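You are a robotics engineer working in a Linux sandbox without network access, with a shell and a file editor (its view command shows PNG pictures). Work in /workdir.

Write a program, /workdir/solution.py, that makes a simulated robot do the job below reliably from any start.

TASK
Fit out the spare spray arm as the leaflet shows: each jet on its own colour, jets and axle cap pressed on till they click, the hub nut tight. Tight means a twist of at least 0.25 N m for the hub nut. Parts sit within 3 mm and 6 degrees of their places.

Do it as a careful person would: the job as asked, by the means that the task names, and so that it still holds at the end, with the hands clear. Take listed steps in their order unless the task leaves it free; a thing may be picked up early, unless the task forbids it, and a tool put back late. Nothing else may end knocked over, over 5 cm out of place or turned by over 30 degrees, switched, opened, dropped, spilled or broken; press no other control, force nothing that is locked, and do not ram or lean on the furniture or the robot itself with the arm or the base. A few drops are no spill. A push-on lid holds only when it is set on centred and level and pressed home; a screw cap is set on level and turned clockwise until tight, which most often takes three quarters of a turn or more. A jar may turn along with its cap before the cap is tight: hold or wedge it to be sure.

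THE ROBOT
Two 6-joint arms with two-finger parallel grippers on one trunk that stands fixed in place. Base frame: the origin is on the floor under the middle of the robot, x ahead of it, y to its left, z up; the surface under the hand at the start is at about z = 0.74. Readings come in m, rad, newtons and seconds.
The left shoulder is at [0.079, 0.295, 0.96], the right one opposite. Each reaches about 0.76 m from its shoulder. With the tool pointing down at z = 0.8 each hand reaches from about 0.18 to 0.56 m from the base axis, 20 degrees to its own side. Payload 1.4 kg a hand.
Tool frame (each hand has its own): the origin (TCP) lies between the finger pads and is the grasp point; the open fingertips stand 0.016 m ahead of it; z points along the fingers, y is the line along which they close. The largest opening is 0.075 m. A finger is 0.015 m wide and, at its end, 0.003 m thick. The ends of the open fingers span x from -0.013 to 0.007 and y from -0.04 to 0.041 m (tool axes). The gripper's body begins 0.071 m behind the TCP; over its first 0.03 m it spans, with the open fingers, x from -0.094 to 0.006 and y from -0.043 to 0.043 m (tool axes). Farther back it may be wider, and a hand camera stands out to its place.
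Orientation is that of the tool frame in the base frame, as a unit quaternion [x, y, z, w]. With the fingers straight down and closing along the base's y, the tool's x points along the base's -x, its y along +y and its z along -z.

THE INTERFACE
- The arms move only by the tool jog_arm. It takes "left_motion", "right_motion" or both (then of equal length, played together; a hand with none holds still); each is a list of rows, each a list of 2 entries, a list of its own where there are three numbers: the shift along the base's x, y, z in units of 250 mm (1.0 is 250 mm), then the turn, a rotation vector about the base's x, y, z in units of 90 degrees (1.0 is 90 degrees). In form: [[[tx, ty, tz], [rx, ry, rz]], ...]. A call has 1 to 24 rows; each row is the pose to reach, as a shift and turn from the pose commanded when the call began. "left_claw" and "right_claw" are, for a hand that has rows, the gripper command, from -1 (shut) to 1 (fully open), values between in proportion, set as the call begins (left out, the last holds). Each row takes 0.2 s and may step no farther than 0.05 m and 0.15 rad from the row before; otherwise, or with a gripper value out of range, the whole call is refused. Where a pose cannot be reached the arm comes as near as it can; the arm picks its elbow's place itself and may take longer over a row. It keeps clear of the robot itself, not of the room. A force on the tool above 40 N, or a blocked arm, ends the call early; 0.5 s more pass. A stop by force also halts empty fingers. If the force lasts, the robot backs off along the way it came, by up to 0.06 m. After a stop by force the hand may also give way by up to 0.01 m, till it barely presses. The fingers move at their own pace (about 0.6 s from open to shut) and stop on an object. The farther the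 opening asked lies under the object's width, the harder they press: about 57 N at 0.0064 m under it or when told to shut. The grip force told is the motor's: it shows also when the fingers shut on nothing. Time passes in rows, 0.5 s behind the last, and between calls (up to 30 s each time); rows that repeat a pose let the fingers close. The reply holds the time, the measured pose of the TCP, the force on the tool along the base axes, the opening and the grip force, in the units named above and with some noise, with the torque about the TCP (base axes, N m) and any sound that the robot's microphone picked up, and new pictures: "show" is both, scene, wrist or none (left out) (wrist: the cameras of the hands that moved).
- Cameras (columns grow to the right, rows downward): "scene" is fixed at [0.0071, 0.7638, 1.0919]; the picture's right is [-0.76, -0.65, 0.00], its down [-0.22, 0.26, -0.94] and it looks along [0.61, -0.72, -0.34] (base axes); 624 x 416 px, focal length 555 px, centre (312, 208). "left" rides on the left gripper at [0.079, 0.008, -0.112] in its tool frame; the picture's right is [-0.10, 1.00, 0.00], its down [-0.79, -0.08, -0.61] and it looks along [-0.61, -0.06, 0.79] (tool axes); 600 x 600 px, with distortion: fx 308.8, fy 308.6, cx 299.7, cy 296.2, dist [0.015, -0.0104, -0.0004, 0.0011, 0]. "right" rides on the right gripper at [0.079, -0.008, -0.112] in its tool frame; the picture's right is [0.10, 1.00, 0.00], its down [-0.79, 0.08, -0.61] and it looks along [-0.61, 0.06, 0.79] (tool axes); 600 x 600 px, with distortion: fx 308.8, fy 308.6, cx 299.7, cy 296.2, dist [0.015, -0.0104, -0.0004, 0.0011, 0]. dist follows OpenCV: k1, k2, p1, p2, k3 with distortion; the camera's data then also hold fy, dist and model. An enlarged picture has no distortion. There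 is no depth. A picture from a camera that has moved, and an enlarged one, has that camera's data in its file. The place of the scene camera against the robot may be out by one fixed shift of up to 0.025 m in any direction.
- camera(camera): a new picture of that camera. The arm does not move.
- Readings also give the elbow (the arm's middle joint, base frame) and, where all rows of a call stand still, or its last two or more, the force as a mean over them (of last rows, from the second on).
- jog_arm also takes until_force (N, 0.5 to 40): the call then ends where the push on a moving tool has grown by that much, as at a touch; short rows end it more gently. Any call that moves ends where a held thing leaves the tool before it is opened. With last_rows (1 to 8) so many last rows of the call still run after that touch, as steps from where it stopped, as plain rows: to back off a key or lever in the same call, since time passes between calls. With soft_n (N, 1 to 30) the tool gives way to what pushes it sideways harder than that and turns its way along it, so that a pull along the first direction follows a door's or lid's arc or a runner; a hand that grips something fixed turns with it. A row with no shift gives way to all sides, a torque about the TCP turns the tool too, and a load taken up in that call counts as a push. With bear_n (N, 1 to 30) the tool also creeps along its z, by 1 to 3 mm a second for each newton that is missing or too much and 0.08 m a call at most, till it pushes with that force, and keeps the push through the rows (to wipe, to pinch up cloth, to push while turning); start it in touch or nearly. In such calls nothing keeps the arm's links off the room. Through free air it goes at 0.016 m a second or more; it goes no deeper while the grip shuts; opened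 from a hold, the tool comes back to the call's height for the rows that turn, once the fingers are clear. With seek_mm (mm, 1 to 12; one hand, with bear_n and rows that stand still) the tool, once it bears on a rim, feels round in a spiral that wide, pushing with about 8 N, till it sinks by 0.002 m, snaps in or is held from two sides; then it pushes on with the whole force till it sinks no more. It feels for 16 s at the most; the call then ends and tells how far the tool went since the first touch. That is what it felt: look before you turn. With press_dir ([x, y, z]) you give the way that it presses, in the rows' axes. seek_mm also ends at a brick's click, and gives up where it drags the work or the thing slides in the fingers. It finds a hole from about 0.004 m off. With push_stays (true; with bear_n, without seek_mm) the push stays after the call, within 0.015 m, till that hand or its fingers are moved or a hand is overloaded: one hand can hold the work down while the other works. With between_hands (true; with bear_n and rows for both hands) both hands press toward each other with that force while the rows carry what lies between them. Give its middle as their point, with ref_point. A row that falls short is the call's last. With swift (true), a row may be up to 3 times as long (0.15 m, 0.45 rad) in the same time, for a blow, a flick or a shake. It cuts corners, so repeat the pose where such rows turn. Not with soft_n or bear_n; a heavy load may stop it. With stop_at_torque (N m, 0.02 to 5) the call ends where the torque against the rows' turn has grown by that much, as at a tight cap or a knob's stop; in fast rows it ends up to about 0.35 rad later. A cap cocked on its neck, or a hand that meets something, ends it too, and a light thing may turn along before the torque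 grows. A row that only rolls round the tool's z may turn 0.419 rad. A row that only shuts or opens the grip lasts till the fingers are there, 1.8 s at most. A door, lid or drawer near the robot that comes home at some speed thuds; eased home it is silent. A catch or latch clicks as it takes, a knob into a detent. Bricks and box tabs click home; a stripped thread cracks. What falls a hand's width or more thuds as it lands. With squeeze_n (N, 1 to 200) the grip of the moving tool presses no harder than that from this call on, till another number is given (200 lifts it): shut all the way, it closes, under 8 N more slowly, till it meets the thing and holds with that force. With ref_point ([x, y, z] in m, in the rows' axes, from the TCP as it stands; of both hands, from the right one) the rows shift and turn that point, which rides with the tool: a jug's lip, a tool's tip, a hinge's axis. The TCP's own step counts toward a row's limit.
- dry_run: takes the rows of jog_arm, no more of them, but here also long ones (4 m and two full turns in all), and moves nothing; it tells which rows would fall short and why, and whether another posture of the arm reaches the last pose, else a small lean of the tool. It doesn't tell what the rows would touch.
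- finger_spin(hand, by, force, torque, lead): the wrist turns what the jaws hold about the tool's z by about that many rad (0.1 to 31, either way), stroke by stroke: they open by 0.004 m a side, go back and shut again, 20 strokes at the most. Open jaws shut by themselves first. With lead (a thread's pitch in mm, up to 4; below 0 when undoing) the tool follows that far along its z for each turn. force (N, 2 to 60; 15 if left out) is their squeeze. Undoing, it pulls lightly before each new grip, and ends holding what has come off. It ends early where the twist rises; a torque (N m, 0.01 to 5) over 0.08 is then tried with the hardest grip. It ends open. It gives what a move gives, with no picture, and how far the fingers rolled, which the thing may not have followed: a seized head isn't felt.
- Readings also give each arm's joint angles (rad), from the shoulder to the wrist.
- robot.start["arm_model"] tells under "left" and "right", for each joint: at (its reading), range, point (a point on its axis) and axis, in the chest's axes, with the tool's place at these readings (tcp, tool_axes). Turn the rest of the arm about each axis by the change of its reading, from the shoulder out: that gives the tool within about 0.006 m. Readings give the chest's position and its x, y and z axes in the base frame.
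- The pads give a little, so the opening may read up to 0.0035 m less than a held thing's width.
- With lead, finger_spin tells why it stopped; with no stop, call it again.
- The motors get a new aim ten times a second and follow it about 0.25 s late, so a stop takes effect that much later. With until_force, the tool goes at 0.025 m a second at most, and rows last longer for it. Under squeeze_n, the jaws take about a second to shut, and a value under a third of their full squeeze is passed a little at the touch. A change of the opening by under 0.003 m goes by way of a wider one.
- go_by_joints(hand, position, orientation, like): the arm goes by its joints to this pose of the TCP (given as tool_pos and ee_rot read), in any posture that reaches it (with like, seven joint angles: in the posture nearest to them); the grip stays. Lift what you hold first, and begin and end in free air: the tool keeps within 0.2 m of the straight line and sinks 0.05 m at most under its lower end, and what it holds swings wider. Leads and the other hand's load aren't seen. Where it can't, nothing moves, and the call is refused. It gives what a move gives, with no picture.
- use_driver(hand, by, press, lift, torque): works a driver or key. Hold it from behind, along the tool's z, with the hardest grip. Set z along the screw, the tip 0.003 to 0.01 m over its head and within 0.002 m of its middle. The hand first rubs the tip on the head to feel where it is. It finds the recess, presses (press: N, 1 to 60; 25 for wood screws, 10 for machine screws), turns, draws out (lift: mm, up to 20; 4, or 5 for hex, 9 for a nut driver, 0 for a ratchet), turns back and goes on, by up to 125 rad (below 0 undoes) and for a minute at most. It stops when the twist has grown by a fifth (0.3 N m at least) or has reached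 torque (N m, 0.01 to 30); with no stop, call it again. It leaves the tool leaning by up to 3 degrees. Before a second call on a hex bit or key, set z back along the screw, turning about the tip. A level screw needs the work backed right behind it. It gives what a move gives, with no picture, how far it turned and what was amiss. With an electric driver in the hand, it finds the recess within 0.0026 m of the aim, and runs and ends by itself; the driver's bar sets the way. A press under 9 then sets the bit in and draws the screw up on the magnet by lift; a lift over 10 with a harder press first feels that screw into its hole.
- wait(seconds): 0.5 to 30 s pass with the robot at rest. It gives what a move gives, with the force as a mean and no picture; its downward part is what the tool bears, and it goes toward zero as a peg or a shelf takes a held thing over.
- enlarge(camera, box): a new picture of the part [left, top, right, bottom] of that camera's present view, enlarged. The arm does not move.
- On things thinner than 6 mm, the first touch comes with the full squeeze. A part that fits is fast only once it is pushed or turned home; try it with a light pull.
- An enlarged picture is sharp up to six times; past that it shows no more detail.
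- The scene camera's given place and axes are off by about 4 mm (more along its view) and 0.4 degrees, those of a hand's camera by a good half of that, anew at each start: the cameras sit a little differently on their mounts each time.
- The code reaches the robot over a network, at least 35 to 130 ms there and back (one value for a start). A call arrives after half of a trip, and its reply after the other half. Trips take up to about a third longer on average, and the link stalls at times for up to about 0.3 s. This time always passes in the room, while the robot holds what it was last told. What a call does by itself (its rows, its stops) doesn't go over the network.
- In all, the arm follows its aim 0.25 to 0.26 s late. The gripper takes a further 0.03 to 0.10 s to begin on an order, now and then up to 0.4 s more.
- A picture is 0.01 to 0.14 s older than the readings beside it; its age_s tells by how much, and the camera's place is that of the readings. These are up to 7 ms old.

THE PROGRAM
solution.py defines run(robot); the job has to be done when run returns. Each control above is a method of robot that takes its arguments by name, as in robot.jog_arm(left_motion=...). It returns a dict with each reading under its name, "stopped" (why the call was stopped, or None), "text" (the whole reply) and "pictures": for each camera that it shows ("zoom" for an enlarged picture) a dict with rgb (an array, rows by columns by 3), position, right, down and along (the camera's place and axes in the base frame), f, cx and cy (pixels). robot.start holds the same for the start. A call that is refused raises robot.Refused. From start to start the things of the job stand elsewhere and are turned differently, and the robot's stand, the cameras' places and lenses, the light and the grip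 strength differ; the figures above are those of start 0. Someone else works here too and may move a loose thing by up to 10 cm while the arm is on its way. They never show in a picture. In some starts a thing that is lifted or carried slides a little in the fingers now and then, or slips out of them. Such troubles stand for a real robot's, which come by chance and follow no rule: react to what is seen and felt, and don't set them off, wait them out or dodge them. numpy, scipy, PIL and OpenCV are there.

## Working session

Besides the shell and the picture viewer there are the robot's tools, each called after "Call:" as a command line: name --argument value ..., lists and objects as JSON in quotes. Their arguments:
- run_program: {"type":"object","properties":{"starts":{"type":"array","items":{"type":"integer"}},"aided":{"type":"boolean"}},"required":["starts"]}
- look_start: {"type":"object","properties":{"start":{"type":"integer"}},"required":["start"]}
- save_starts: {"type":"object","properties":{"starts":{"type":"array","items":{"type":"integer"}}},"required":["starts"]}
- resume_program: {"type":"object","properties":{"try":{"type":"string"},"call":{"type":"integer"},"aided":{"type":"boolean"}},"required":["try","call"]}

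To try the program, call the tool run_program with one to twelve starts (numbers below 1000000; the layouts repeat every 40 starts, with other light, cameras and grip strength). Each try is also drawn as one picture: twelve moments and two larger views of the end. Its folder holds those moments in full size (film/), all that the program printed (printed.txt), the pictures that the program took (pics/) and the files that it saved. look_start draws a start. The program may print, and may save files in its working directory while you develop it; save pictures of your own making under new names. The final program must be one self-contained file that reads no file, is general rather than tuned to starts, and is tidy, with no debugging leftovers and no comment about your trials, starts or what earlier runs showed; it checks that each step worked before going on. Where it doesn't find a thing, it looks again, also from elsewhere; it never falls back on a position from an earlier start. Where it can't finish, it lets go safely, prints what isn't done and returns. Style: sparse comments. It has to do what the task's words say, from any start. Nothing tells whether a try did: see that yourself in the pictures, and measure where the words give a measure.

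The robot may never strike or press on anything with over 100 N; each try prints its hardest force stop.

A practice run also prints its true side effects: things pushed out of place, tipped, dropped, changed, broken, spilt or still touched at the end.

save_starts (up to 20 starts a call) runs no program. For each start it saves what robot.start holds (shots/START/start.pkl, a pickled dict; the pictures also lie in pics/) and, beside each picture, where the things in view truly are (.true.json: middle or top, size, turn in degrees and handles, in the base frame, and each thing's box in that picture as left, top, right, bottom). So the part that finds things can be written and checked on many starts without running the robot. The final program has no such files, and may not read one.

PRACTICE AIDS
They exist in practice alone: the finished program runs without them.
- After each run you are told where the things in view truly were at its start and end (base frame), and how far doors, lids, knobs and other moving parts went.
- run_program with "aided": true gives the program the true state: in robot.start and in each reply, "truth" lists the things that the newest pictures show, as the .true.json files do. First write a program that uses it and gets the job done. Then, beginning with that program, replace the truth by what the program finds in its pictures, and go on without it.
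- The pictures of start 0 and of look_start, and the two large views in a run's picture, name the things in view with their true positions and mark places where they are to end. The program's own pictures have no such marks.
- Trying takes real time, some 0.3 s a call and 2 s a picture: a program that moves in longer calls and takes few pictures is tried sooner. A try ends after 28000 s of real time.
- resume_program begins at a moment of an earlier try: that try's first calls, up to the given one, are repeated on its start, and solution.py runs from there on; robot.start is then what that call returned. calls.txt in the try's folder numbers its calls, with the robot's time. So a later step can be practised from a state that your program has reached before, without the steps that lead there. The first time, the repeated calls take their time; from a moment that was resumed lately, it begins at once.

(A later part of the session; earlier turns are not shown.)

```bash
cd /workdir && cat src/d_bench.py
```

```text
# ---------------------------------------------------------------- the bench

CELL = 2 * MM
MAP_X, MAP_Y = np.arange(0, 0.95, CELL), np.arange(-0.85, 0.85, CELL)
TRAY_HALF, TRAY_WALL, TRAY_RIM, TRAY_FLOOR, PEDESTAL = np.array([0.15, 0.08]), 3 * MM, 15 * MM, 4 * MM, 12 * MM
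ARM_OUTLINE = np.array([(-15, -213), (15, -213), (29, 0), (15, 213), (-15, 213), (-29, 0)]) * MM


def cells(points):
    at = np.round((points[..., :2] - [MAP_X[0], MAP_Y[0]]) / CELL).astype(int)
    return at[..., 0].clip(0, len(MAP_X) - 1), at[..., 1].clip(0, len(MAP_Y) - 1)


def paint(heights, points, height):
    """Raises a map to height under the hull of the points."""
    hull = cv2.convexHull(np.stack(cells(points)[::-1], 1).astype(np.int32))
    np.maximum(heights, cv2.fillConvexPoly(0 * heights, hull, float(height)), out=heights)


def disc_kernel(radius):
    return cv2.getStructuringElement(cv2.MORPH_ELLIPSE, (2 * round(radius / CELL) + 1,) * 2)


def placed(outline, pose, z=0.0):
    return np.c_[outline, np.full(len(outline), z)] @ pose[1].T + pose[0]


def tray_corners(grow):
    return (TRAY_HALF + grow) * [(1, 1), (-1, 1), (-1, -1), (1, -1)]


def outside_tray(points, tray):
    return (np.abs((points[..., :2] - tray[0][:2]) @ tray[1][:2, :2]) - TRAY_HALF).max(-1)


def tray_edges(grow=0.0):
    corners, t = tray_corners(grow), np.linspace(0.1, 0.9, 16)[:, None, None]
    sides = np.roll(corners, -1, 0) - corners
    flat = np.zeros(3), np.eye(3)
    return (placed((corners + t * sides).reshape(-1, 2), flat, TRAY_RIM - MM),
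            placed(unit(sides + 0 * t).reshape(-1, 2), flat), np.tile(TINTS["tray"], (64, 1)))


class Part:
    """A loose part: where its foot is, which way its axis points, and how sure the sighting was."""

    def __init__(self, kind, pos, axis=UP, weight=1.0):
        self.kind, self.shape, self.pos, self.axis, self.weight = kind, SHAPES[kind], pos, axis, weight
        self.scale = self.regrips = 0
        self.width = self.shape.width

    def middle(self):
        return self.pos + self.axis * self.shape.height / 2

    def hull(self):
        return self.shape.hull(self.pos, self.axis)

    def grip_spot(self, roll=0.0):
        """Where the fingers' lowest corner goes for a grip."""
        if self.axis is UP:
            return self.pos + UP * (abs(np.sin(roll)) * (self.width / 2 + 2 * MM) + MM if roll else self.shape.bite)
        return np.r_[self.middle()[:2], max(self.hull()[:, 2].min() + 2 * MM, self.middle()[2] - 6 * MM)]

    def grip_pose(self, stance):
        return grip_pose(self.grip_spot(stance.roll), *stance)

    def overlaps(self, other):
        return norm((self.middle() - other.middle())[:2]) < 0.9 * (self.shape.radius + other.shape.radius)


class Seat:
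    """A place on the spray arm. A part's foot goes on at height top, slides to stop and ends at foot."""

    def __init__(self, kind, xy, top, foot, thread=0):
        self.kind, self.shape, self.xy, self.top = kind, SHAPES[kind], xy, top
        self.foot, self.stop = foot * MM, (foot + thread) * MM
        self.level = self.stop
        self.clicks = kind == "cap" or self.shape is JET
        self.tried = self.clicked = self.filled = self.done = False

    def point(self, arm, z):
        return arm[0] + arm[1] @ np.r_[self.xy, z]


class Room:
    """A height map, and tray walls that the fingers must not straddle, for judging how closely a hand passes."""

    def __init__(self, heights, walls=()):
        self.heights, self.walls = heights, walls
        self.margins = [(TABLE + cv2.dilate(heights + margin * MM * (heights > 6 * MM), disc_kernel(margin * MM)), weight)
                        for margin, weight in ((0, 6), (2, 1.5), (4, 0.4), (8, 0.1), (16, 0.02))]

    def cost(self, points):
        at = cells(points)
        cost = sum(weight * np.clip((tops[at] - points[..., 2]).max(-1) / MM, 0, 5) for tops, weight in self.margins)
        for tray, inside in self.walls:
            aside = -outside_tray(points, tray) - TRAY_WALL if inside else outside_tray(points, tray)
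            clear = np.maximum(aside, points[..., 2] - TABLE - TRAY_RIM).min(-1)
            cost += np.interp(clear / MM, [-20, -2, 0, 1.5, 3, 7], [80, 12, 5, 2, 0.7, 0])
        return cost

    def level_under(self, points):
        """How high the lowest of the points should pass there."""
        above = points[:, 2] - points[:, 2].min()
        return np.clip((self.margins[-1][0][cells(points)] - above).max(), TABLE + 0.036, TABLE + 0.078)


class Bench:
    """What is known of the things on the table."""

    def __init__(self, calibration):
        self.calibration = calibration
        self.seats = [Seat(kind, xy, STUB_TOP, 18) for kind, xy in zip(STUB_KINDS, STUBS)] + [
            Seat("seal", HUB, HUB_TOP, 20), Seat("bush", HUB, HUB_TOP, 26), Seat("nut", HUB, HUB_TOP, 38, 9),
            Seat("washer", AXLE, AXLE_TOP, 18), Seat("disc", AXLE, AXLE_TOP, 23), Seat("cap", AXLE, AXLE_TOP, 38)]
        self.parts, self.refuted, self.trays = [], [], []
        self.clutter = np.zeros((len(MAP_X), len(MAP_Y)), np.float32)
        self.bare = self.crowded = self.clutter > 0

    def chart(self, views):
        """Maps the bare wood, the trays, the other things in the way and the parts."""
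        self.bare, seen = self.bare & False, self.bare & False
        for view in views:
            top, valid = view.from_above(MAP_X, MAP_Y, TABLE)
            self.bare |= valid & (cv2.blur(likeness(top, "wood"), (3, 3)) > 0.6)
            seen |= valid
        self.trays = [tray for tray in (self.find_tray(seen, side) for side in (1, -1)) if tray]
        for view in views:
            self.refit_trays(view)
        known = self.bare.astype(np.float32)
        for tray in self.trays:
            paint(known, placed(tray_corners(0.008), tray), 1)
        arm = self.calibration.arm_pose()
        paint(known, placed(ARM_OUTLINE * [1.5, 1.03], arm), 1)
        self.clutter[:], self.parts = 0, []
        other = cv2.morphologyEx((known == 0).astype(np.uint8), cv2.MORPH_OPEN, disc_kernel(0.012))
        depth = cv2.distanceTransform(other, cv2.DIST_L2, 5) * CELL
        self.crowded = cv2.dilate((depth > 0.04).astype(np.uint8), disc_kernel(0.03)) > 0
        sightings = [part for view in views for part in self.sightings(view)]
        for part in sightings:
            same = [p for p in sightings if p.kind == part.kind and p.overlaps(part)]
            best = max(same, key=lambda p: p.weight * p.scale)
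            self.parts.append(Part(part.kind, best.pos, UP, sum(sorted(p.weight for p in same)[-2:]) / 2))
        self.thin_out()
        for part in self.parts:
            if part.weight > 0.4:
                paint(known, part.pos + circle(part.shape.radius + 0.008, 0, 12)[0], 1)
        # Behind the spray arm stand the leaflet and the wall; elsewhere lie only low things.
        tallest = np.where(MAP_X > arm[0][0] + 0.13, 0.3, 0.06)[:, None]
        self.clutter[:] = np.minimum(0.02 + 2 * depth, tallest) * other * (known == 0)

    def find_tray(self, seen, side):
        evidence = np.where(self.bare, -1.0, seen)
        arm = self.calibration.arm_pose()[0]
        places = grid(np.arange(-0.2, 0.15, 0.004), side * np.arange(0.2, 0.52, 0.004), [0]) + arm
        best = 0.9, None
        for yaw in np.arange(-30, 31, 2) * DEG:
            inner, outer = (evidence[cells(places[:, None] + tray_edges(grow)[0] @ about_z(yaw).T)].mean(1)
                            for grow in (-0.009, 0.005))
            score = inner - outer
            best = max(best, (score.max(), (places[score.argmax()], about_z(yaw))), key=lambda t: t[0])
        return best[1]

    def refit_trays(self, view):
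        for i, (pos, rot) in enumerate(self.trays):
            reach = 6 * MM * min(view.scale(pos), 1800)
            fit = Fit(view, lambda eye: tray_edges(), pos, rot, [1e-5, 1e-5, 0.03, 0.005, 0.005, 1e-5],
                      (reach + 2, reach / 2 + 1.5, 2.5, 2), blur=0.7)
            if fit.agrees.sum() > 15 and fit.support > 0.6:
                self.trays[i] = fit.pos, fit.rot

    def in_tray(self, pos):
        return any(outside_tray(pos, tray) < 0 for tray in self.trays)

    def walls_near(self, part):
        """The trays with a wall close to a part, and whether it lies inside them."""
        gaps = [outside_tray(part.middle(), tray) for tray in self.trays]
        return [(tray, gap < 0) for tray, gap in zip(self.trays, gaps) if abs(gap) < part.shape.radius + 0.03]

    def walls_before(self, view, pos):
        """Point hulls of the pieces of tray wall that may hide a part's foot."""
        for origin, rot in self.trays:
            at, eye = ((point[:2] - origin[:2]) @ rot[:2, :2] for point in (pos, view.pos))
            for axis, sign in grid([0, 1], [1, -1]):
                wall = sign * (TRAY_HALF[axis] - TRAY_WALL / 2)
                if (at[axis] - wall) * (eye[axis] - wall) < 0 and abs(at[axis] - wall) < 0.05:
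                    spans = list(np.clip(at + [[-0.05], [0.05]], -TRAY_HALF, TRAY_HALF).T)
                    spans[axis] = wall - TRAY_WALL / 2, wall + TRAY_WALL / 2
                    yield grid(*spans, [TRAY_FLOOR, TRAY_RIM]) @ rot.T + origin

    def floor(self, pos):
        deck = np.float32(placed(ARM_OUTLINE, self.calibration.arm_pose())[:, :2])
        on_deck = cv2.pointPolygonTest(deck, pos[:2].tolist(), False) > 0
        return TABLE + (DECK if on_deck else TRAY_FLOOR * self.in_tray(pos))

    def rests(self, kind, pos):
        """The heights at which a part's foot may rest there, the likeliest first."""
        return [TABLE + PEDESTAL] * (kind in ("seal", "washer") and self.in_tray(pos)) + [self.floor(pos)]

    def fixtures(self):
        """Point hulls of what stands up from the spray arm."""
        arm = self.calibration.arm_pose()
        hulls = [seat.shape.hull(seat.point(arm, seat.level), UP) for seat in self.seats if seat.filled]
        posts = [(xy, RING_RADIUS, DECK) for xy in STUBS] + [(xy, 4 * MM, STUB_TOP) for xy in STUBS]
        for xy, radius, top in *posts, *POSTS, (HUB, 23 * MM, 20 * MM):
            hulls.append(np.vstack([placed(circle(radius, 0, 12)[0][:, :2] + xy, arm, z) for z in (DECK, top)]))
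        return hulls

    def find_resting(self, view, kind, middle):
        fit = resting_part(view.without(self.walls_before(view, middle), MM), kind, middle, self.rests(kind, middle))
        return fit and Part(kind, fit.pos, UP if fit.rot[2, 2] > np.cos(8 * DEG) else fit.rot[:, 2], fit.quality**2)

    def sightings(self, view, wanted=None):
        """The loose parts in a view; the wanted kind is found however it lies."""
        view, parts = view.without(self.fixtures(), 3 * MM), []
        for kind, xy in spot_parts(view, lambda xy: ~self.crowded[cells(xy)] & (xy[:, 0] > PLATE_HALF[0]), wanted):
            foot = np.r_[xy, self.rests(kind, xy)[0]]
            fit = fit_part(view.without(self.walls_before(view, foot), 0), kind, foot, UP, 0.005, [0.01] * 5 + [0.002],
                           foot[2] == self.floor(xy))
            part = Part(kind, fit.pos, UP, fit.quality**2)
            if kind == wanted and fit.quality < 0.75:
                part = self.find_resting(view, kind, foot) or part
            if part.weight > 0.2:
                part.scale = view.scale(fit.pos) * fit.shown.mean() ** 2
                part.weight /= 1 + sum(other.kind == kind and other.overlaps(part) for other in self.refuted)
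                parts.append(part)
        return parts

    def refute(self, part):
        self.parts.remove(part)
        self.refuted.append(part)

    def still_wanted(self, kind):
        return sum(seat.kind == kind and not seat.filled for seat in self.seats)

    def scan(self, view, wanted):
        """Brings the trays and parts up to date with a new view."""
        self.refit_trays(view)
        fresh = sorted(self.sightings(view, wanted), key=lambda p: -p.weight)
        for part in self.parts:
            same = [p for p in fresh if p.kind == part.kind and norm(p.middle() - part.middle()) < 0.018]
            fresh = [p for p in fresh if p not in same]
            in_plain_view = view.sees(part.middle() + circle(part.shape.radius + 0.008, 0, 12)[0]).all()
            if same and in_plain_view and view.scale(part.pos) > 900:
                part.pos = part.pos + (same[0].middle() - part.middle()) * [1, 1, 0]
                part.weight = max(part.weight, 0.8 * same[0].weight)
            elif not same and in_plain_view and view.scale(part.pos) > 900:
                part.weight *= 0.5
        for part in fresh:
            part.weight *= 0.8 * min(1, part.scale / 900)
        self.parts += fresh
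        self.thin_out()

    def thin_out(self):
        """Of sightings in one place only the likeliest stays; a ring outranks what shows in its bore."""
        def rank(part):
            return -part.weight * (0.7 if part.kind == "cap" else 1) * (1 if self.still_wanted(part.kind) else 0.2)

        kept = []
        for part in sorted(self.parts, key=rank):
            if part.weight > 0.12 and not any(part.overlaps(other) for other in kept):
                kept.append(part)
        self.parts = kept

    def heights(self, without=None, rim=TRAY_RIM):
        heights = self.clutter.copy()
        for tray in self.trays:
            outer, inner = placed(tray_corners(0), tray), placed(tray_corners(-0.005), tray)
            paint(heights, inner, TRAY_FLOOR)
            for i in range(4):
                paint(heights, np.vstack([outer[[i - 1, i]], inner[[i - 1, i]]]), rim)
        hulls = [part.hull() for part in self.parts if part is not without and part.weight > 0.3]
        for hull in hulls + self.fixtures() + [placed(ARM_OUTLINE, self.calibration.arm_pose(), DECK)]:
            paint(heights, hull, hull[:, 2].max() - TABLE)
        return heights

    def room(self):
        return Room(self.heights())

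    def room_round(self, part):
        walls = self.walls_near(part)
        return Room(self.heights(part, 0 if walls else TRAY_RIM), walls)

    def room_at(self, seat):
        """The room without the seat's own post and what lies under the seat."""
        heights = self.heights()
        own = 0 * heights
        paint(own, seat.point(self.calibration.arm_pose(), 0) + circle(0.03, 0, 24)[0], 1)
        paint(own, placed(ARM_OUTLINE * 1.1, self.calibration.arm_pose()), 0.5)
        return Room(np.where((own == 1) | (own > 0) & (heights < DECK + MM), 0, heights))

    def free_spots(self, hands, without=None):
        """Bare places between the trays for setting a part down, the best first."""
        free = (self.heights(without) == 0) & self.bare
        space = cv2.distanceTransform(free.astype(np.uint8), cv2.DIST_L2, 5) * CELL
        spots = grid(np.arange(-0.15, 0.13, 0.01), np.arange(-0.26, 0.261, 0.01), [0]) + self.calibration.arm_pose()[0]
        spots = spots[(space[cells(spots)] > 0.03) & (spots[:, 0] > 0.26)]
        costs = -3 * np.minimum(space[cells(spots)], 0.065)
        for hand in hands:
            costs += np.abs(hand.distance(spots) - 0.38) ** 2 * 4
        best = []
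        for spot in spots[np.argsort(costs)]:
            if len(best) < 6 and all(norm(spot - other) > 0.04 for other in best):
                best.append(spot)
        return best
```

```bash
cd /workdir && cat src/e_hand.py
```

```text
# ---------------------------------------------------------------- arms

class Setback(Exception):
    """A step did not work out."""


class Calibration:
    """Kalman filter over the errors of both robot arms and the spray arm's place on the table."""

    def __init__(self):
        self.state = np.r_[ERROR_MEAN, ERROR_MEAN, 0.5, 0, 0]
        self.covariance = np.diag(np.r_[ERROR_SPREAD, ERROR_SPREAD, 1, 1, 3] ** 2)

    @staticmethod
    def span(side):
        return slice(0, 15) if side > 0 else slice(15, 30)

    def errors(self, side):
        return self.state[self.span(side)]

    def arm_pose(self, state=None):
        x, y, yaw = (self.state if state is None else state)[30:]
        return np.array([x, y, TABLE]), about_z(yaw)

    def loosen_arm(self, shift):
        self.covariance[30:, 30:] += np.diag([shift, shift, 4 * shift]) ** 2

    def update(self, side, reading, view, fit):
        """Takes in a sighting of the spray arm; returns its pose as that hand now finds it."""
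        seen_pos, seen_rot = (fit.pos - view.tool[0]) @ view.tool[1], view.tool[1].T @ fit.rot

        def misfit(state):
            pos, rot = true_pose(*reading, side, state[self.span(side)])
            arm_pos, arm_rot = self.arm_pose(state)
            return np.r_[turn_of(rot @ seen_rot @ arm_rot.T), pos + rot @ seen_pos - arm_pos]

        for moved in 0, 0.004, 0.1:
            self.loosen_arm(moved)
            state = self.state.copy()
            state[32] += wrap(np.arctan2(fit.rot[1, 0], fit.rot[0, 0]) - state[32])
            for _ in range(2):
                left = misfit(state)
                slope = np.stack([(misfit(state + e) - left) * 1e5 for e in np.eye(33) * 1e-5], 1)
                play = slope[:, self.span(side)][:, :6] * BACKLASH
                noise = 2 * fit.covariance + play @ play.T + np.diag([1e-3] * 3 + [3e-4] * 3) ** 2
                weight = np.linalg.inv(slope @ self.covariance @ slope.T + noise)
                surprise = left + slope @ (self.state - state)
                gain = self.covariance @ slope.T @ weight
                state = self.state - gain @ surprise
            if surprise @ weight @ surprise < 25:
                break
        keep = np.eye(33) - gain @ slope
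        self.state, self.covariance = state, keep @ self.covariance @ keep.T + gain @ noise @ gain.T
        left = misfit(state)
        left -= 2 * fit.covariance @ np.linalg.solve(noise, left)
        pos, rot = self.arm_pose()
        return pos + left[3:], turn(left[:3]) @ rot


Stance = namedtuple("Stance", "yaw lean slide roll", defaults=(0.0, 0.0))


def grip_pose(spot, yaw, lean, slide=0.0, roll=0.0):
    """The tool's pose for a grip round the plumb line through spot, its lowest corner at that height."""
    rot = tool_rotation(yaw, lean) @ about_z(roll)
    if lean >= 0:
        corner, short = FINGER[3] * [1, 0, 1], np.interp(lean / DEG, [0, 20, 35, 45], [6.9, 3.5, 1, 0])
    else:
        corner, short = FINGER[1], np.interp(lean / DEG, [-35, -20, 0], [0, -3.5, -7.2])
    return spot + about_z(yaw)[:, 0] * (slide - short * MM) - rot @ corner, rot


def pad_rise(lean, slide):
    """How far above its lowest corner a pad may begin to bear on the part."""
    pos, rot = grip_pose(np.zeros(3), 0, lean, slide)
    along, _, up = (FINGER[[4, 3, 1, 0]] @ rot.T + pos).T
    along[[0, 3]] = min(along[0], along[1] - 1e-6), max(along[3], along[2] + 1e-6)
    return np.interp([-2 * MM, 2 * MM], along, up).max()


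def raised(pose, by):
    return pose[0] + UP * by, pose[1]


class Hand:
    """One arm. Its poses are true ones unless they are called motor poses."""

    def __init__(self, robot, name, calibration):
        self.robot, self.name, self.calibration = robot, name, calibration
        self.side = 1 if name == "left" else -1
        self.sounds = ""
        self.read(robot.start)
        self.command = self.reading
        self.camera_shift = np.zeros(3)
        self.mounts = []
        self.load = None
        self.wide = self.view_of(robot.start["pictures"][name])

    def read(self, reply):
        def get(key):
            return np.array(reply[f"{self.name}_{key}"])

        self.reply = reply
        self.reading = get("tool_pos"), Rotation.from_quat(get("ee_rot")).as_matrix()
        self.force, self.moment = get("contact_force"), get("moment")
        self.gap = float(get("finger_gap"))
        self.sounds += " ".join(line for line in reply["text"].splitlines() if line.startswith("heard"))

    def pose(self):
        return true_pose(*self.reading, self.side, self.calibration.errors(self.side))

    def at(self, point):
        pos, rot = self.pose()
        return pos + rot @ point

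    def motor(self, pos, rot):
        return motor_pose(pos, rot, self.side, self.calibration.errors(self.side))

    def leeway(self, pos, rot):
        return leeway(*self.motor(pos, rot), self.side)

    def strain(self, *poses):
        """The cost of coming near the arm's limits; infinite beyond them."""
        slack, stop, gap = np.min([self.leeway(*pose) for pose in poses], axis=0)
        return (np.interp(slack / MM, [0.3, 3, 7, 35], [2.5, 0.7, 0.25, 0], np.inf)
                + np.interp(stop, [0, 0.1], [0.3, 0], np.inf) + np.interp(gap / MM, [0, 10, 25], [4, 0.6, 0], np.inf))

    def distance(self, point):
        return norm((point - shoulder(self.side))[..., :2], axis=-1)

    def outline(self, gaps):
        """Points on the fingers, the gripper's body and its camera, in the tool's frame."""
        fingers = [(x, sign * (gap / 2 / MM + np.interp(z, [-45, -12, 16], [20, 7, 2.5])), z)
                   for z in (15.9, 13, 10.5, 8, 5.5, 3, 0, -3, -8, -16, -25, -35, -45) for gap in gaps for sign in (1, -1)
                   for x in np.linspace(-7.7 + 0.8 * (z - 15.9), 6.4, 5)]
        body = np.vstack([grid(np.linspace(-94, 8, 7), np.linspace(-half, half, 7), [z]) for half, z in ((60, -60), (45, -100))])
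        motor = grid([-76, -44, -12], [-32, 0, 32], [-135, -170, -200])
        pos, rot = self.mount()
        camera = (grid(*[np.linspace(-12.5, 12.5, 4)] * 3) - [0, 0, 12]) * MM @ rot.T + pos
        return np.vstack([np.vstack([fingers, body, motor]) * MM, camera])

    def carried(self):
        """The load in the base frame."""
        return Part(self.load.kind, self.at(self.load.pos), self.pose()[1] @ self.load.axis)

    def holds(self):
        return self.load is not None and self.gap > 0.6 * self.load.width

    def view_of(self, picture):
        pos, rot = self.reading
        axes = Rotation.from_matrix(np.array([picture[k] for k in ("right", "down", "along")]).T).as_matrix()
        self.mounts.append(np.r_[(picture["position"] - pos) @ rot, turn_of(rot.T @ axes)])
        self.reading = pos, axes @ self.mount()[1].T
        view = View(picture, self.pose(), self.mount(), self.gap)
        view.hand, view.reading = self, self.reading
        return view

    def mount(self):
        mount = np.median(self.mounts[:40], axis=0)
        return mount[:3] + self.camera_shift, turn(mount[3:])

    def correct(self, view):
        """Brings an older view up to the present calibration."""
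        view.mount = self.mount()
        view.set_tool(true_pose(*view.reading, self.side, self.calibration.errors(self.side)))
        return view

    def look(self):
        return self.view_of(self.robot.camera(camera=self.name)["pictures"][self.name])

    def look_closely(self, point, radius):
        self.wide.set_tool(self.pose())
        half = int(np.clip(radius * self.wide.scale(point), 50, 200))
        middle = np.clip(self.wide.project(point), half, self.wide.size - half).astype(int)
        box = np.r_[middle - half, middle + half].tolist()
        return self.view_of(self.robot.enlarge(camera=self.name, box=box)["pictures"]["zoom"])

    def rows(self, poses):
        return [[((p - self.command[0]) / 0.25).tolist(), (turn_of(r @ self.command[1].T) * 2 / np.pi).tolist()]
                for p, r in poses]

    def play(self, poses, opening=None, **options):
        """Runs through motor poses; returns why it was stopped, or None."""
        if opening is not None:
            options[self.name + "_claw"] = float(np.clip(opening / 0.0375 - 1, -1, 1))
        for i in range(0, len(poses), 24):
            batch = poses[i:i + 24]
            try:
                self.read(self.robot.jog_arm(**{self.name + "_motion": self.rows(batch)}, **options))
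            except self.robot.Refused as refusal:
                raise Setback(f"a move was refused: {refusal}") from refusal
            stopped = self.reply["stopped"] or ("out of reach" if "out of reach" in self.reply["text"] else None)
            self.command = self.reading if stopped or "bear_n" in options else batch[-1]
            if stopped:
                return stopped
        return None

    def glide(self, goals, step=0.03, swivel=0.12, **options):
        """Straight moves from one motor pose to the next."""
        return self.play([pose for start, end in zip([self.command] + goals, goals)
                          for pose in pace(start, end, self.side, step, swivel)], **options)

    def go(self, *poses, **options):
        """Straight moves that begin in free air."""
        if (norm(self.reading[0] - self.command[0]) > 5 * MM
                or norm(turn_of(self.reading[1] @ self.command[1].T)) > 1.5 * DEG):
            self.command = self.reading
        stopped = self.glide([self.motor(*pose) for pose in poses], **options)
        self.check_load()
        if stopped and norm(self.pose()[0] - poses[-1][0]) > 6 * MM:
            raise Setback(f"the {self.name} hand was stopped: {stopped}")

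    def check_load(self):
        if self.load and not self.holds():
            raise Setback(f"the {self.load.kind} is not in the fingers")

    def shift(self, by, **options):
        return self.glide([(self.command[0] + by, self.command[1])], **options)

    def grip(self, opening, **options):
        return self.play([self.command], opening, **options)

    def sag(self):
        """How far the tool is held up above its command."""
        return self.reading[0][2] - self.command[0][2]

    def bears(self, force=7):
        push, sag = self.force[2], self.sag() / MM
        return push > force and sag > 3 or push > force + 5 and sag > 1.5 or sag > force + 2

    def lower(self, point, goal, step, force=7, until=None):
        """Sinks a point of the tool's frame to goal in short steps; False if it is held up before."""
        for _ in range(60):
            miss = goal - self.at(point)
            if miss[2] > -0.7 * MM or until and until():
                return True
            if self.bears(force) or self.shift(np.r_[0.6 * miss[:2].clip(-0.004, 0.004), max(miss[2], -step)]):
                break
        return False

    def ease_off(self):
        if self.sag() > 3 * MM or self.bears():
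            self.shift(self.reading[0] - self.command[0] + UP * (0.2 * self.sag() - 1.5 * MM))

    def nearest_in_reach(self, pos, rot, slack=0.002, gap=0.012):
        outward = about_z(bearing(pos, self.side))[:, 0]
        for _ in range(2):
            pos = pos - outward * max(0, slack - self.leeway(pos, rot)[0])
        for by in np.arange(0, 0.13, 0.005):
            for way in AHEAD, outward, -outward:
                if (self.leeway(pos + by * way, rot) > [0, 0, gap]).all():
                    return pos + by * way, rot
        return pos, rot

    def route(self, goal, room):
        """Poses that lead up, round the shoulder over what is in the way and down to goal."""
        points = self.outline([max(self.gap, 0.03)])
        if self.load:
            points = np.vstack([points, self.load.hull()])
        ends = self.pose(), goal
        states = np.array([[bearing(pos, self.side), self.distance(pos), pos[2], *yaw_and_lean(rot)] for pos, rot in ends])
        states[:, 3] = states[:, 0] + wrap(states[:, 3] - states[:, 0])
        count = 2 + int(max(norm(goal[0] - ends[0][0]) / 0.025, norm(states[1, 3:] - states[0, 3:]) / 0.11))
        routes = []
        for bow in 0, 0.04, 0.08, 0.13, 0.2:
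            poses = []
            for t in np.linspace(0, 1, count):
                heading, radius, z, yaw, lean = states[0] + t * (states[1] - states[0])
                pos = shoulder(self.side) * [1, 1, 0] + about_z(heading) @ [radius - bow * np.sqrt(4 * t * (1 - t)), 0, z]
                poses.append((pos, tool_rotation(yaw, lean)))
            poses[0], poses[-1] = ends
            clouds = [points @ rot.T + pos for pos, rot in poses]
            level = max(room.level_under(cloud) for cloud in clouds)
            lifts = [max(0, level - cloud[:, 2].min()) for cloud in clouds]
            costs = [room.cost(cloud + UP * lift) for cloud, lift in zip(clouds, lifts)]
            routes.append((max(costs) + bow, [raised(pose, lift) for pose, lift in zip(poses, lifts)]))
            if max(costs) <= max(costs[0], costs[-1]):
                break
        poses = min(routes, key=lambda r: r[0])[1]
        slacks = np.linspace(*[np.clip(self.leeway(*pose)[0], 0.001, 0.05) ** 0.5 for pose in (poses[0], poses[-1])], count) ** 2
        return [self.nearest_in_reach(*pose, slack, 0.02) for pose, slack in zip(poses, slacks)] + [goal]

    def travel(self, goal, room, **options):
        self.go(*self.route(goal, room), **options)

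    def vantage(self, point, height, room, aside=0.0):
        """A pose from which the camera has a clear view of a point on the table, or None."""
        yaw, points = bearing(point, self.side) + aside, self.outline([0.075])
        best = 0.8, None
        for slant, off_axis in grid(np.arange(-20, 53, 8), [14, 7]) * DEG:
            eye = point + height * (UP - np.tan(slant) * about_z(yaw)[:, 0])
            rot = tool_rotation(yaw, slant - off_axis)
            pos = eye - rot @ self.mount()[0]
            cost = 0.8 * (slant - 21 * DEG) ** 2 - 0.1 * off_axis + self.strain((pos, rot))
            if cost < best[0] and eye[0] > 0.195 and not room.cost(points @ rot.T + pos):
                best = cost, (pos, rot)
        return best[1]

    def stances(self, spot, gaps, room, leans, yaws=None, slides=(0.0,), roll=0.0, rise=0.02,
                pose_of=grip_pose, drawback=lambda stance: 0):
        """For each lean the best way to stand at spot, as (cost, stance), the best first."""
        heading, points = bearing(spot, self.side), self.outline(gaps)
        yaws = heading + np.arange(-110, 111, 10) * DEG if yaws is None else np.array(yaws)
        turns = np.array([about_z(yaw).T for yaw in yaws])
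        found = []
        for lean in leans:
            options, best = [], (np.inf, None)
            for slide in slides:
                pos, rot = pose_of(spot, 0, lean, slide, roll)
                costs = (room.cost((points @ rot.T + pos - spot) @ turns + spot) + drawback(Stance(yaws, lean, slide))
                         + 0.4 * wrap(yaws - 0.7 * heading) ** 2 + 4 * (lean - 8 * DEG) ** 2)
                options += [(cost, Stance(yaw, lean, slide, roll)) for cost, yaw in zip(costs, yaws)]
            for cost, stance in sorted(options):
                if cost > best[0]:
                    break
                pose = pose_of(spot, *stance)
                if (leeway(*pose, self.side) > [-0.03, -0.15, -0.035]).all():
                    best = min(best, (cost + self.strain(pose, raised(pose, rise)), stance), key=lambda b: b[0])
            found += [best] * (best[1] is not None)
        return sorted(found)
```

```bash
cd /workdir && sed -n 1,300p src/f_job.py
```

```text
# ---------------------------------------------------------------- the job

LEANS = np.r_[np.arange(-25, 46, 5), 48, 51, 53, 55] * DEG
SLIDES = np.arange(-7.5, 5.1, 2.5) * MM
FLEX = 0.25 * MM  # per newton: what the arm gives upward beyond its readings
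SNUG, TIGHT = 0.38, 0.45  # N m beyond the joints' friction


def openings(shape):
    """The finger gaps for holding a part, for letting go of it and for coming down on it."""
    return shape.width, shape.width + 0.009, min(0.075, 2 * shape.radius + 0.013)


class Job:
    def __init__(self, robot):
        self.calibration = Calibration()
        self.hands = [Hand(robot, name, self.calibration) for name in ("left", "right")]
        self.bench = Bench(self.calibration)
        self.active = None
        self.lost_at = None
        self.sweeps = 0
        self.failed_grips = []

    # ---- looking

    def park(self, hand):
        yaw = 45 * DEG * hand.side
        hand.travel((shoulder(hand.side) + 0.31 * about_z(yaw)[:, 0], tool_rotation(yaw)), self.bench.room())

    def use(self, hand):
        """Only one hand is over the table at a time."""
        if self.active not in (None, hand):
            self.park(self.active)
        self.active = hand
        return hand

    def nearest_hand(self, point):
        return min(self.hands, key=lambda hand: hand.distance(point))

    def look_at(self, hand, point, height=0.28, aside=0.0):
        room = self.bench.room()
        pose = hand.vantage(point, height, room, aside)
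        if pose is None:
            return None
        try:
            self.use(hand).travel(pose, room, opening=None if hand.load else 0.075)
        except Setback:
            hand.check_load()
        return hand.look()

    def sight_arm(self, view, expected=True):
        """Updates the calibration from a view; returns the spray arm's pose for that hand, or None."""
        hand, seats = view.hand, self.bench.seats
        hand.correct(view)
        if hand.load:
            part = hand.carried()
            view.hide_part(part.shape, part.pos, part.axis)
        fit = expected and fit_arm(view, *self.calibration.arm_pose(), seats, 0.02)
        if not fit or fit.support < 0.7:
            fit = spot_arm(view, seats) or fit
        return self.calibration.update(hand.side, view.reading, view, fit) if fit else None

    def sweep_for_arm(self, hand):
        """Views from high up, until one shows the spray arm; returns them and its rough place."""
        views = []
        for heading, radius in (-35, 0.36), (-10, 0.4), (-55, 0.36), (-30, 0.27), (-60, 0.42), (15, 0.33):
            yaw = heading * DEG * hand.side
            pose = shoulder(hand.side) + radius * about_z(yaw)[:, 0], tool_rotation(yaw)
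            self.use(hand).travel(hand.nearest_in_reach(*pose), self.bench.room(), opening=None if hand.load else 0.075)
            views.append(hand.look())
            fit = spot_arm(views[-1], self.bench.seats)
            if fit:
                return views, fit.pos * [1, 1, 0] + TABLE * UP
        raise Setback("the spray arm is not to be seen")

    def survey(self):
        """Calibrates each hand on the spray arm and charts the table."""
        for hand in self.hands:
            self.park(hand)
        views = []
        for hand in self.hands[::-1]:
            own, hub = self.sweep_for_arm(hand)
            for x, y in (-0.17, 0.14), (-0.17, 0.4), (0.14, 0.42), (0.14, 0.2):
                own.append(self.look_at(hand, hub + [x, y * hand.side, 0]))
            own = [hand.wide] + [view for view in own if view]
            hand.camera_shift = camera_shift(own)
            for view in own:
                self.sight_arm(view, expected=False)
            for y, aside in (0.05, 0), (0.1, 40), (0.1, -40):
                own.append(self.look_at(hand, hub + [0, y * hand.side, 0], 0.2, aside * DEG * hand.side))
                if own[-1]:
                    self.sight_arm(own[-1])
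            views += [view for view in own if view]
        self.bench.chart([view.hand.correct(view) for view in views])

    def candidates(self, seat, least):
        """The sightings that may be a part for this seat, the handiest first."""
        parts = sorted((p for p in self.bench.parts if p.kind == seat.kind and p.weight > least),
                       key=lambda p: -p.weight)[:self.bench.still_wanted(seat.kind)]
        hand = self.nearest_hand(seat.point(self.calibration.arm_pose(), 0))
        return sorted(parts, key=lambda p: abs(hand.distance(p.pos) - 0.4) - 0.2 * p.weight
                      + 0.3 * ((p.pos[1] - self.calibration.arm_pose()[0][1]) * seat.xy[1] < 0))

    def scan_round(self, spot, seat):
        height, aside = ((0.26, 0), (0.21, 30), (0.24, -30))[self.sweeps % 3]
        view = self.look_at(self.nearest_hand(spot), spot, height, aside * DEG)
        if view:
            self.sight_arm(view)
            self.bench.scan(view.hand.correct(view), seat.kind)

    def search(self, seat):
        """A part for this seat; looks round where one was lost, then all over the table."""
        last = hub = self.calibration.arm_pose()[0]
        if self.lost_at is not None:
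            last, self.lost_at = np.r_[self.lost_at[:2], TABLE], None
            self.scan_round(last, seat)
        spots = hub + grid([-0.2, -0.03, 0.16], np.arange(-0.5, 0.51, 0.2) + 0.1 * (self.sweeps % 2), [0])
        for spot in sorted(spots, key=lambda s: norm(s - last) + ((s - hub)[1] * (last - hub)[1] < 0) * 0.1):
            if self.candidates(seat, 0.35) or self.sweeps > 5:
                break
            self.scan_round(spot, seat)
        else:
            self.sweeps += 1
        for part in self.candidates(seat, 0.35) or self.candidates(seat, 0):
            return part
        raise Setback(f"no {seat.kind} is to be seen")

    def examine(self, hand, part):
        """Measures a loose part in a close view, however it lies."""
        view = hand.look_closely(part.middle(), part.shape.radius + 0.02)
        found = self.bench.find_resting(view, part.kind, part.middle())
        if found is None:
            self.bench.refute(part)
            self.lost_at = part.pos
            raise Setback(f"the {part.kind} is not where it was seen")
        part.pos, part.axis, part.weight = found.pos, found.axis, 1.0

    def measure_load(self, hand):
        """Finds how the load sits in the fingers."""
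        hand.load = Part(hand.load.kind, hand.load.pos * [1, 0, 1], unit(hand.load.axis * [1, 0, 1]))
        part = hand.carried()
        view = hand.look_closely(part.middle(), 1.3 * part.shape.radius + 0.01)
        fit = held_part(view, part.kind, part.pos, part.axis)
        if fit is None:
            raise Setback(f"the {part.kind} sits badly in the fingers")
        hand.load = Part(part.kind, (fit.pos - view.tool[0]) @ view.tool[1], fit.rot[:, 2] @ view.tool[1])

    # ---- picking up and setting down

    def seat_stances(self, hand, seat, leans, room=None):
        arm = self.calibration.arm_pose()
        spot = seat.point(arm, seat.stop + max(seat.shape.bite, 2 * MM))
        others = (placed(np.vstack([STUBS, HUB]), arm) - spot)[:, :2]
        others = unit(others[(norm(others, axis=1) > 0.01) & (norm(others, axis=1) < 0.17)])

        def blindness(stance):
            """The gripper hides from its camera what lies beyond it."""
            return 0.3 * np.clip(3 - (others @ [np.cos(stance.yaw), np.sin(stance.yaw)] < 0.45).sum(0), 0, 3)

        return hand.stances(spot, openings(seat.shape)[1:2], room or self.bench.room_at(seat), leans,
                            rise=seat.top - seat.stop + 0.012, drawback=blindness)

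    def pick_stances(self, hand, part, leans, yaws=None, roll=0.0):
        spot, room = part.grip_spot(roll), self.bench.room_round(part)
        spot[2] = max(spot[2], self.bench.floor(spot) + 2.5 * MM)
        heading = bearing(spot, hand.side)
        if yaws is None and room.walls:
            square = turn_of(room.walls[0][0][1])[2] + np.arange(-180, 180, 10) * DEG
            yaws = square[np.abs(wrap(square - heading)) < 115 * DEG]
        cramped = room.walls or spot[0] < 0.23 or hand.distance(spot) > 0.66

        def poor_hold(stance):
            return 3 * (pad_rise(stance.lean, stance.slide) / part.shape.flank) ** 2 + 40 * abs(stance.slide)

        return hand.stances(spot, np.linspace(*openings(part.shape)[::2], 1 if roll else 3), room, leans, yaws,
                            SLIDES if cramped and not roll else [0.0], roll, drawback=poor_hold)

    def plan_pick(self, part, seat, present=None):
        """Hand and stance for picking a part, and the lean for setting it down if it needs a new grip."""
        def likeness_to(other):
            return (hand is other[0]) * max(0, 1 - abs(wrap(stance.yaw - other[1].yaw)) - 2 * abs(stance.lean - other[1].lean))

        plans = []
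        for hand in self.hands:
            if hand.distance(part.pos) < 0.77:
                for cost, stance, put_lean in self.carryings(hand, part, seat) if part.axis is UP else self.rightings(hand, part):
                    cost += sum(1.5 * likeness_to(grip) for grip in self.failed_grips if norm(grip[2] - part.pos) < 0.03)
                    if present:
                        cost += 1.5 * (hand is not present[0]) - 0.5 * likeness_to(present)
                    plans.append((cost + 0.3 * (hand is not self.active), hand, stance, put_lean))
        if not plans:
            self.bench.refute(part)
            raise Setback(f"the {part.kind} is out of reach")
        return min(plans, key=lambda plan: plan[0])[1:]

    def carryings(self, hand, part, seat):
        """Ways to take an upright part to its seat, or else to a place in between."""
        seating = {stance.lean: cost for cost, stance in self.seat_stances(hand, seat, LEANS[LEANS < 41 * DEG])}
        detour = 3 + 4 * part.regrips
        for cost, stance in self.pick_stances(hand, part, LEANS):
            if seating.get(stance.lean, np.inf) < detour:
                yield cost + seating[stance.lean], stance, None
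            else:
                yield cost + detour, stance, stance.lean
        # Rolled, the hand keeps its camera off the table and can lean out further.
        if hand.distance(part.pos) > 0.67 and part.width < 0.025:
            for roll in np.array([25, 33, 41, 50]) * DEG * hand.side:
                for cost, stance in self.pick_stances(hand, part, np.arange(55, 69, 1.5) * DEG, roll=roll):
                    yield cost + detour + 6 * roll**2, stance, 52 * DEG

    def rightings(self, hand, part):
        """Ways to tip a fallen part up by a change of lean, or else to move it to a better place."""
        tilt, heading = angle_between(part.axis, UP), np.arctan2(part.axis[1], part.axis[0])
        for way, limit in (1, 52 * DEG), (-1, -58 * DEG):
            yaws = None if tilt > 160 * DEG else [heading + (way < 0) * np.pi]
            for cost, stance in self.pick_stances(hand, part, np.r_[np.r_[-40, -35, -30] * DEG, LEANS], yaws):
                change = np.clip(way * (limit - stance.lean), 0, tilt)
                if tilt - change < 0.75 * np.arctan2(2 * part.shape.radius, part.shape.height):
                    cost += 4 * (tilt - change) + 8 * max(0, -stance.lean - way * change - 40 * DEG)
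                elif tilt > 140 * DEG:
                    cost += 10 * (tilt - change)
                else:
                    cost, change = cost + 10, 0
                yield cost, stance, stance.lean + way * change
        if 80 * DEG < tilt < 125 * DEG:
            for cost, stance in self.pick_stances(hand, part, LEANS, heading + np.array([90, -90]) * DEG):
                yield cost + 12, stance, stance.lean

    def pick(self, hand, part, stance):
        """From above the part: down, shut and up."""
        pose = part.grip_pose(stance)
        flat = part.shape.bite < 0 and part.grip_spot()[2] < self.bench.floor(part.pos) + 4 * MM
        over = hand.nearest_in_reach(*raised(pose, hand.pose()[0][2] - pose[0][2]), 0.0003, 0.002)
        hand.go(over, raised(pose, 0.02), raised(pose, 0.005), step=0.008, opening=openings(part.shape)[2])
        if not hand.lower(np.zeros(3), pose[0] - UP * 0.005 * flat, 0.003):
            hand.ease_off()
            if hand.pose()[0][2] > pose[0][2] + 0.004:
                raise Setback(f"the fingers came down on something beside the {part.kind}")
        pos, rot = hand.pose()
        hand.grip(0)
        axis, width = part.axis @ rot, np.ptp(part.hull() @ rot[:, 1])
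        axis = unit(axis * ([1, 0, 1] if abs(axis[1]) < 0.75 else [0, 1, 0]))
        hand.load = Part(part.kind, (part.middle() - pos) @ rot * [1, 0, 1] - axis * part.shape.height / 2, axis)
        hand.load.width = min(width, part.width)
        if hand.gap > (part.width if part.axis is UP and not stance.roll else width) + 0.6 * MM:
            self.let_go(hand, 0.02)
            raise Setback(f"the fingers did not close on the {part.kind} alone")
        self.bench.parts.remove(part)
        hand.check_load()
        hand.shift(UP * 0.02, step=0.007)
        hand.check_load()

    def let_go(self, hand, rise):
        opening, hand.load = hand.load.width + 0.009, None
        hand.ease_off()
        hand.grip(max(opening, hand.gap + 0.009))
        hand.shift(UP * rise, step=0.01)

    def set_down(self, hand, taker, lean=None):
        """Sets the load on a free place that the taker can reach."""
        load, room = hand.load, self.bench.room()
        lean = yaw_and_lean(hand.pose()[1])[1] if lean is None else lean
        points = np.vstack([load.hull(), hand.outline([load.width])])

        def pose_of(spot, yaw, lean, *_):
            rot = tool_rotation(yaw, lean)
            return spot - np.r_[(rot @ load.middle())[:2], (points @ rot[2]).min()], rot

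        plans = [(cost + 0.1 * rank, pose_of(spot, *stance)) for rank, spot in enumerate(self.bench.free_spots([hand, taker]))
                 for cost, stance in hand.stances(spot + UP * MM, [load.width + 0.009], room, [lean], pose_of=pose_of)]
        if not plans:
            raise Setback(f"there is no room to set the {load.kind} down")
        pose = min(plans, key=lambda plan: plan[0])[1]
        hand.travel(raised(pose, 0.012), room)
        hand.lower(np.zeros(3), pose[0] - UP * 0.012, 0.003)
        hand.ease_off()
        hand.check_load()
        part = hand.carried()
        if part.axis[2] > 0.7:
            part.pos, part.axis = np.r_[part.pos[:2], TABLE], UP
        self.bench.parts.append(part)
        self.let_go(hand, 0.03)
        return part

    def fetch(self, seat):
        """Returns a hand that holds a part for this seat in a grip fit for putting it on."""
        for _ in range(8):
            part = self.search(seat)
            hand, stance, _ = self.plan_pick(part, seat)
            seen_at, opening = part.middle(), openings(part.shape)[2]
            over = hand.nearest_in_reach(*raised(part.grip_pose(stance), 0.06))
            self.use(hand).travel(over, self.bench.room(), opening=opening + 0.02)
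            self.bench.scan(hand.look(), part.kind)
            if part not in self.candidates(seat, 0):
                self.lost_at = seen_at
                continue
            for _ in range(3):
                rise = max(part.hull()[:, 2].max() + 0.012, TABLE + 0.036) - part.grip_spot()[2]
                over = hand.nearest_in_reach(*raised(part.grip_pose(stance), rise))
                self.use(hand).travel(over, self.bench.room(), opening=opening)
```

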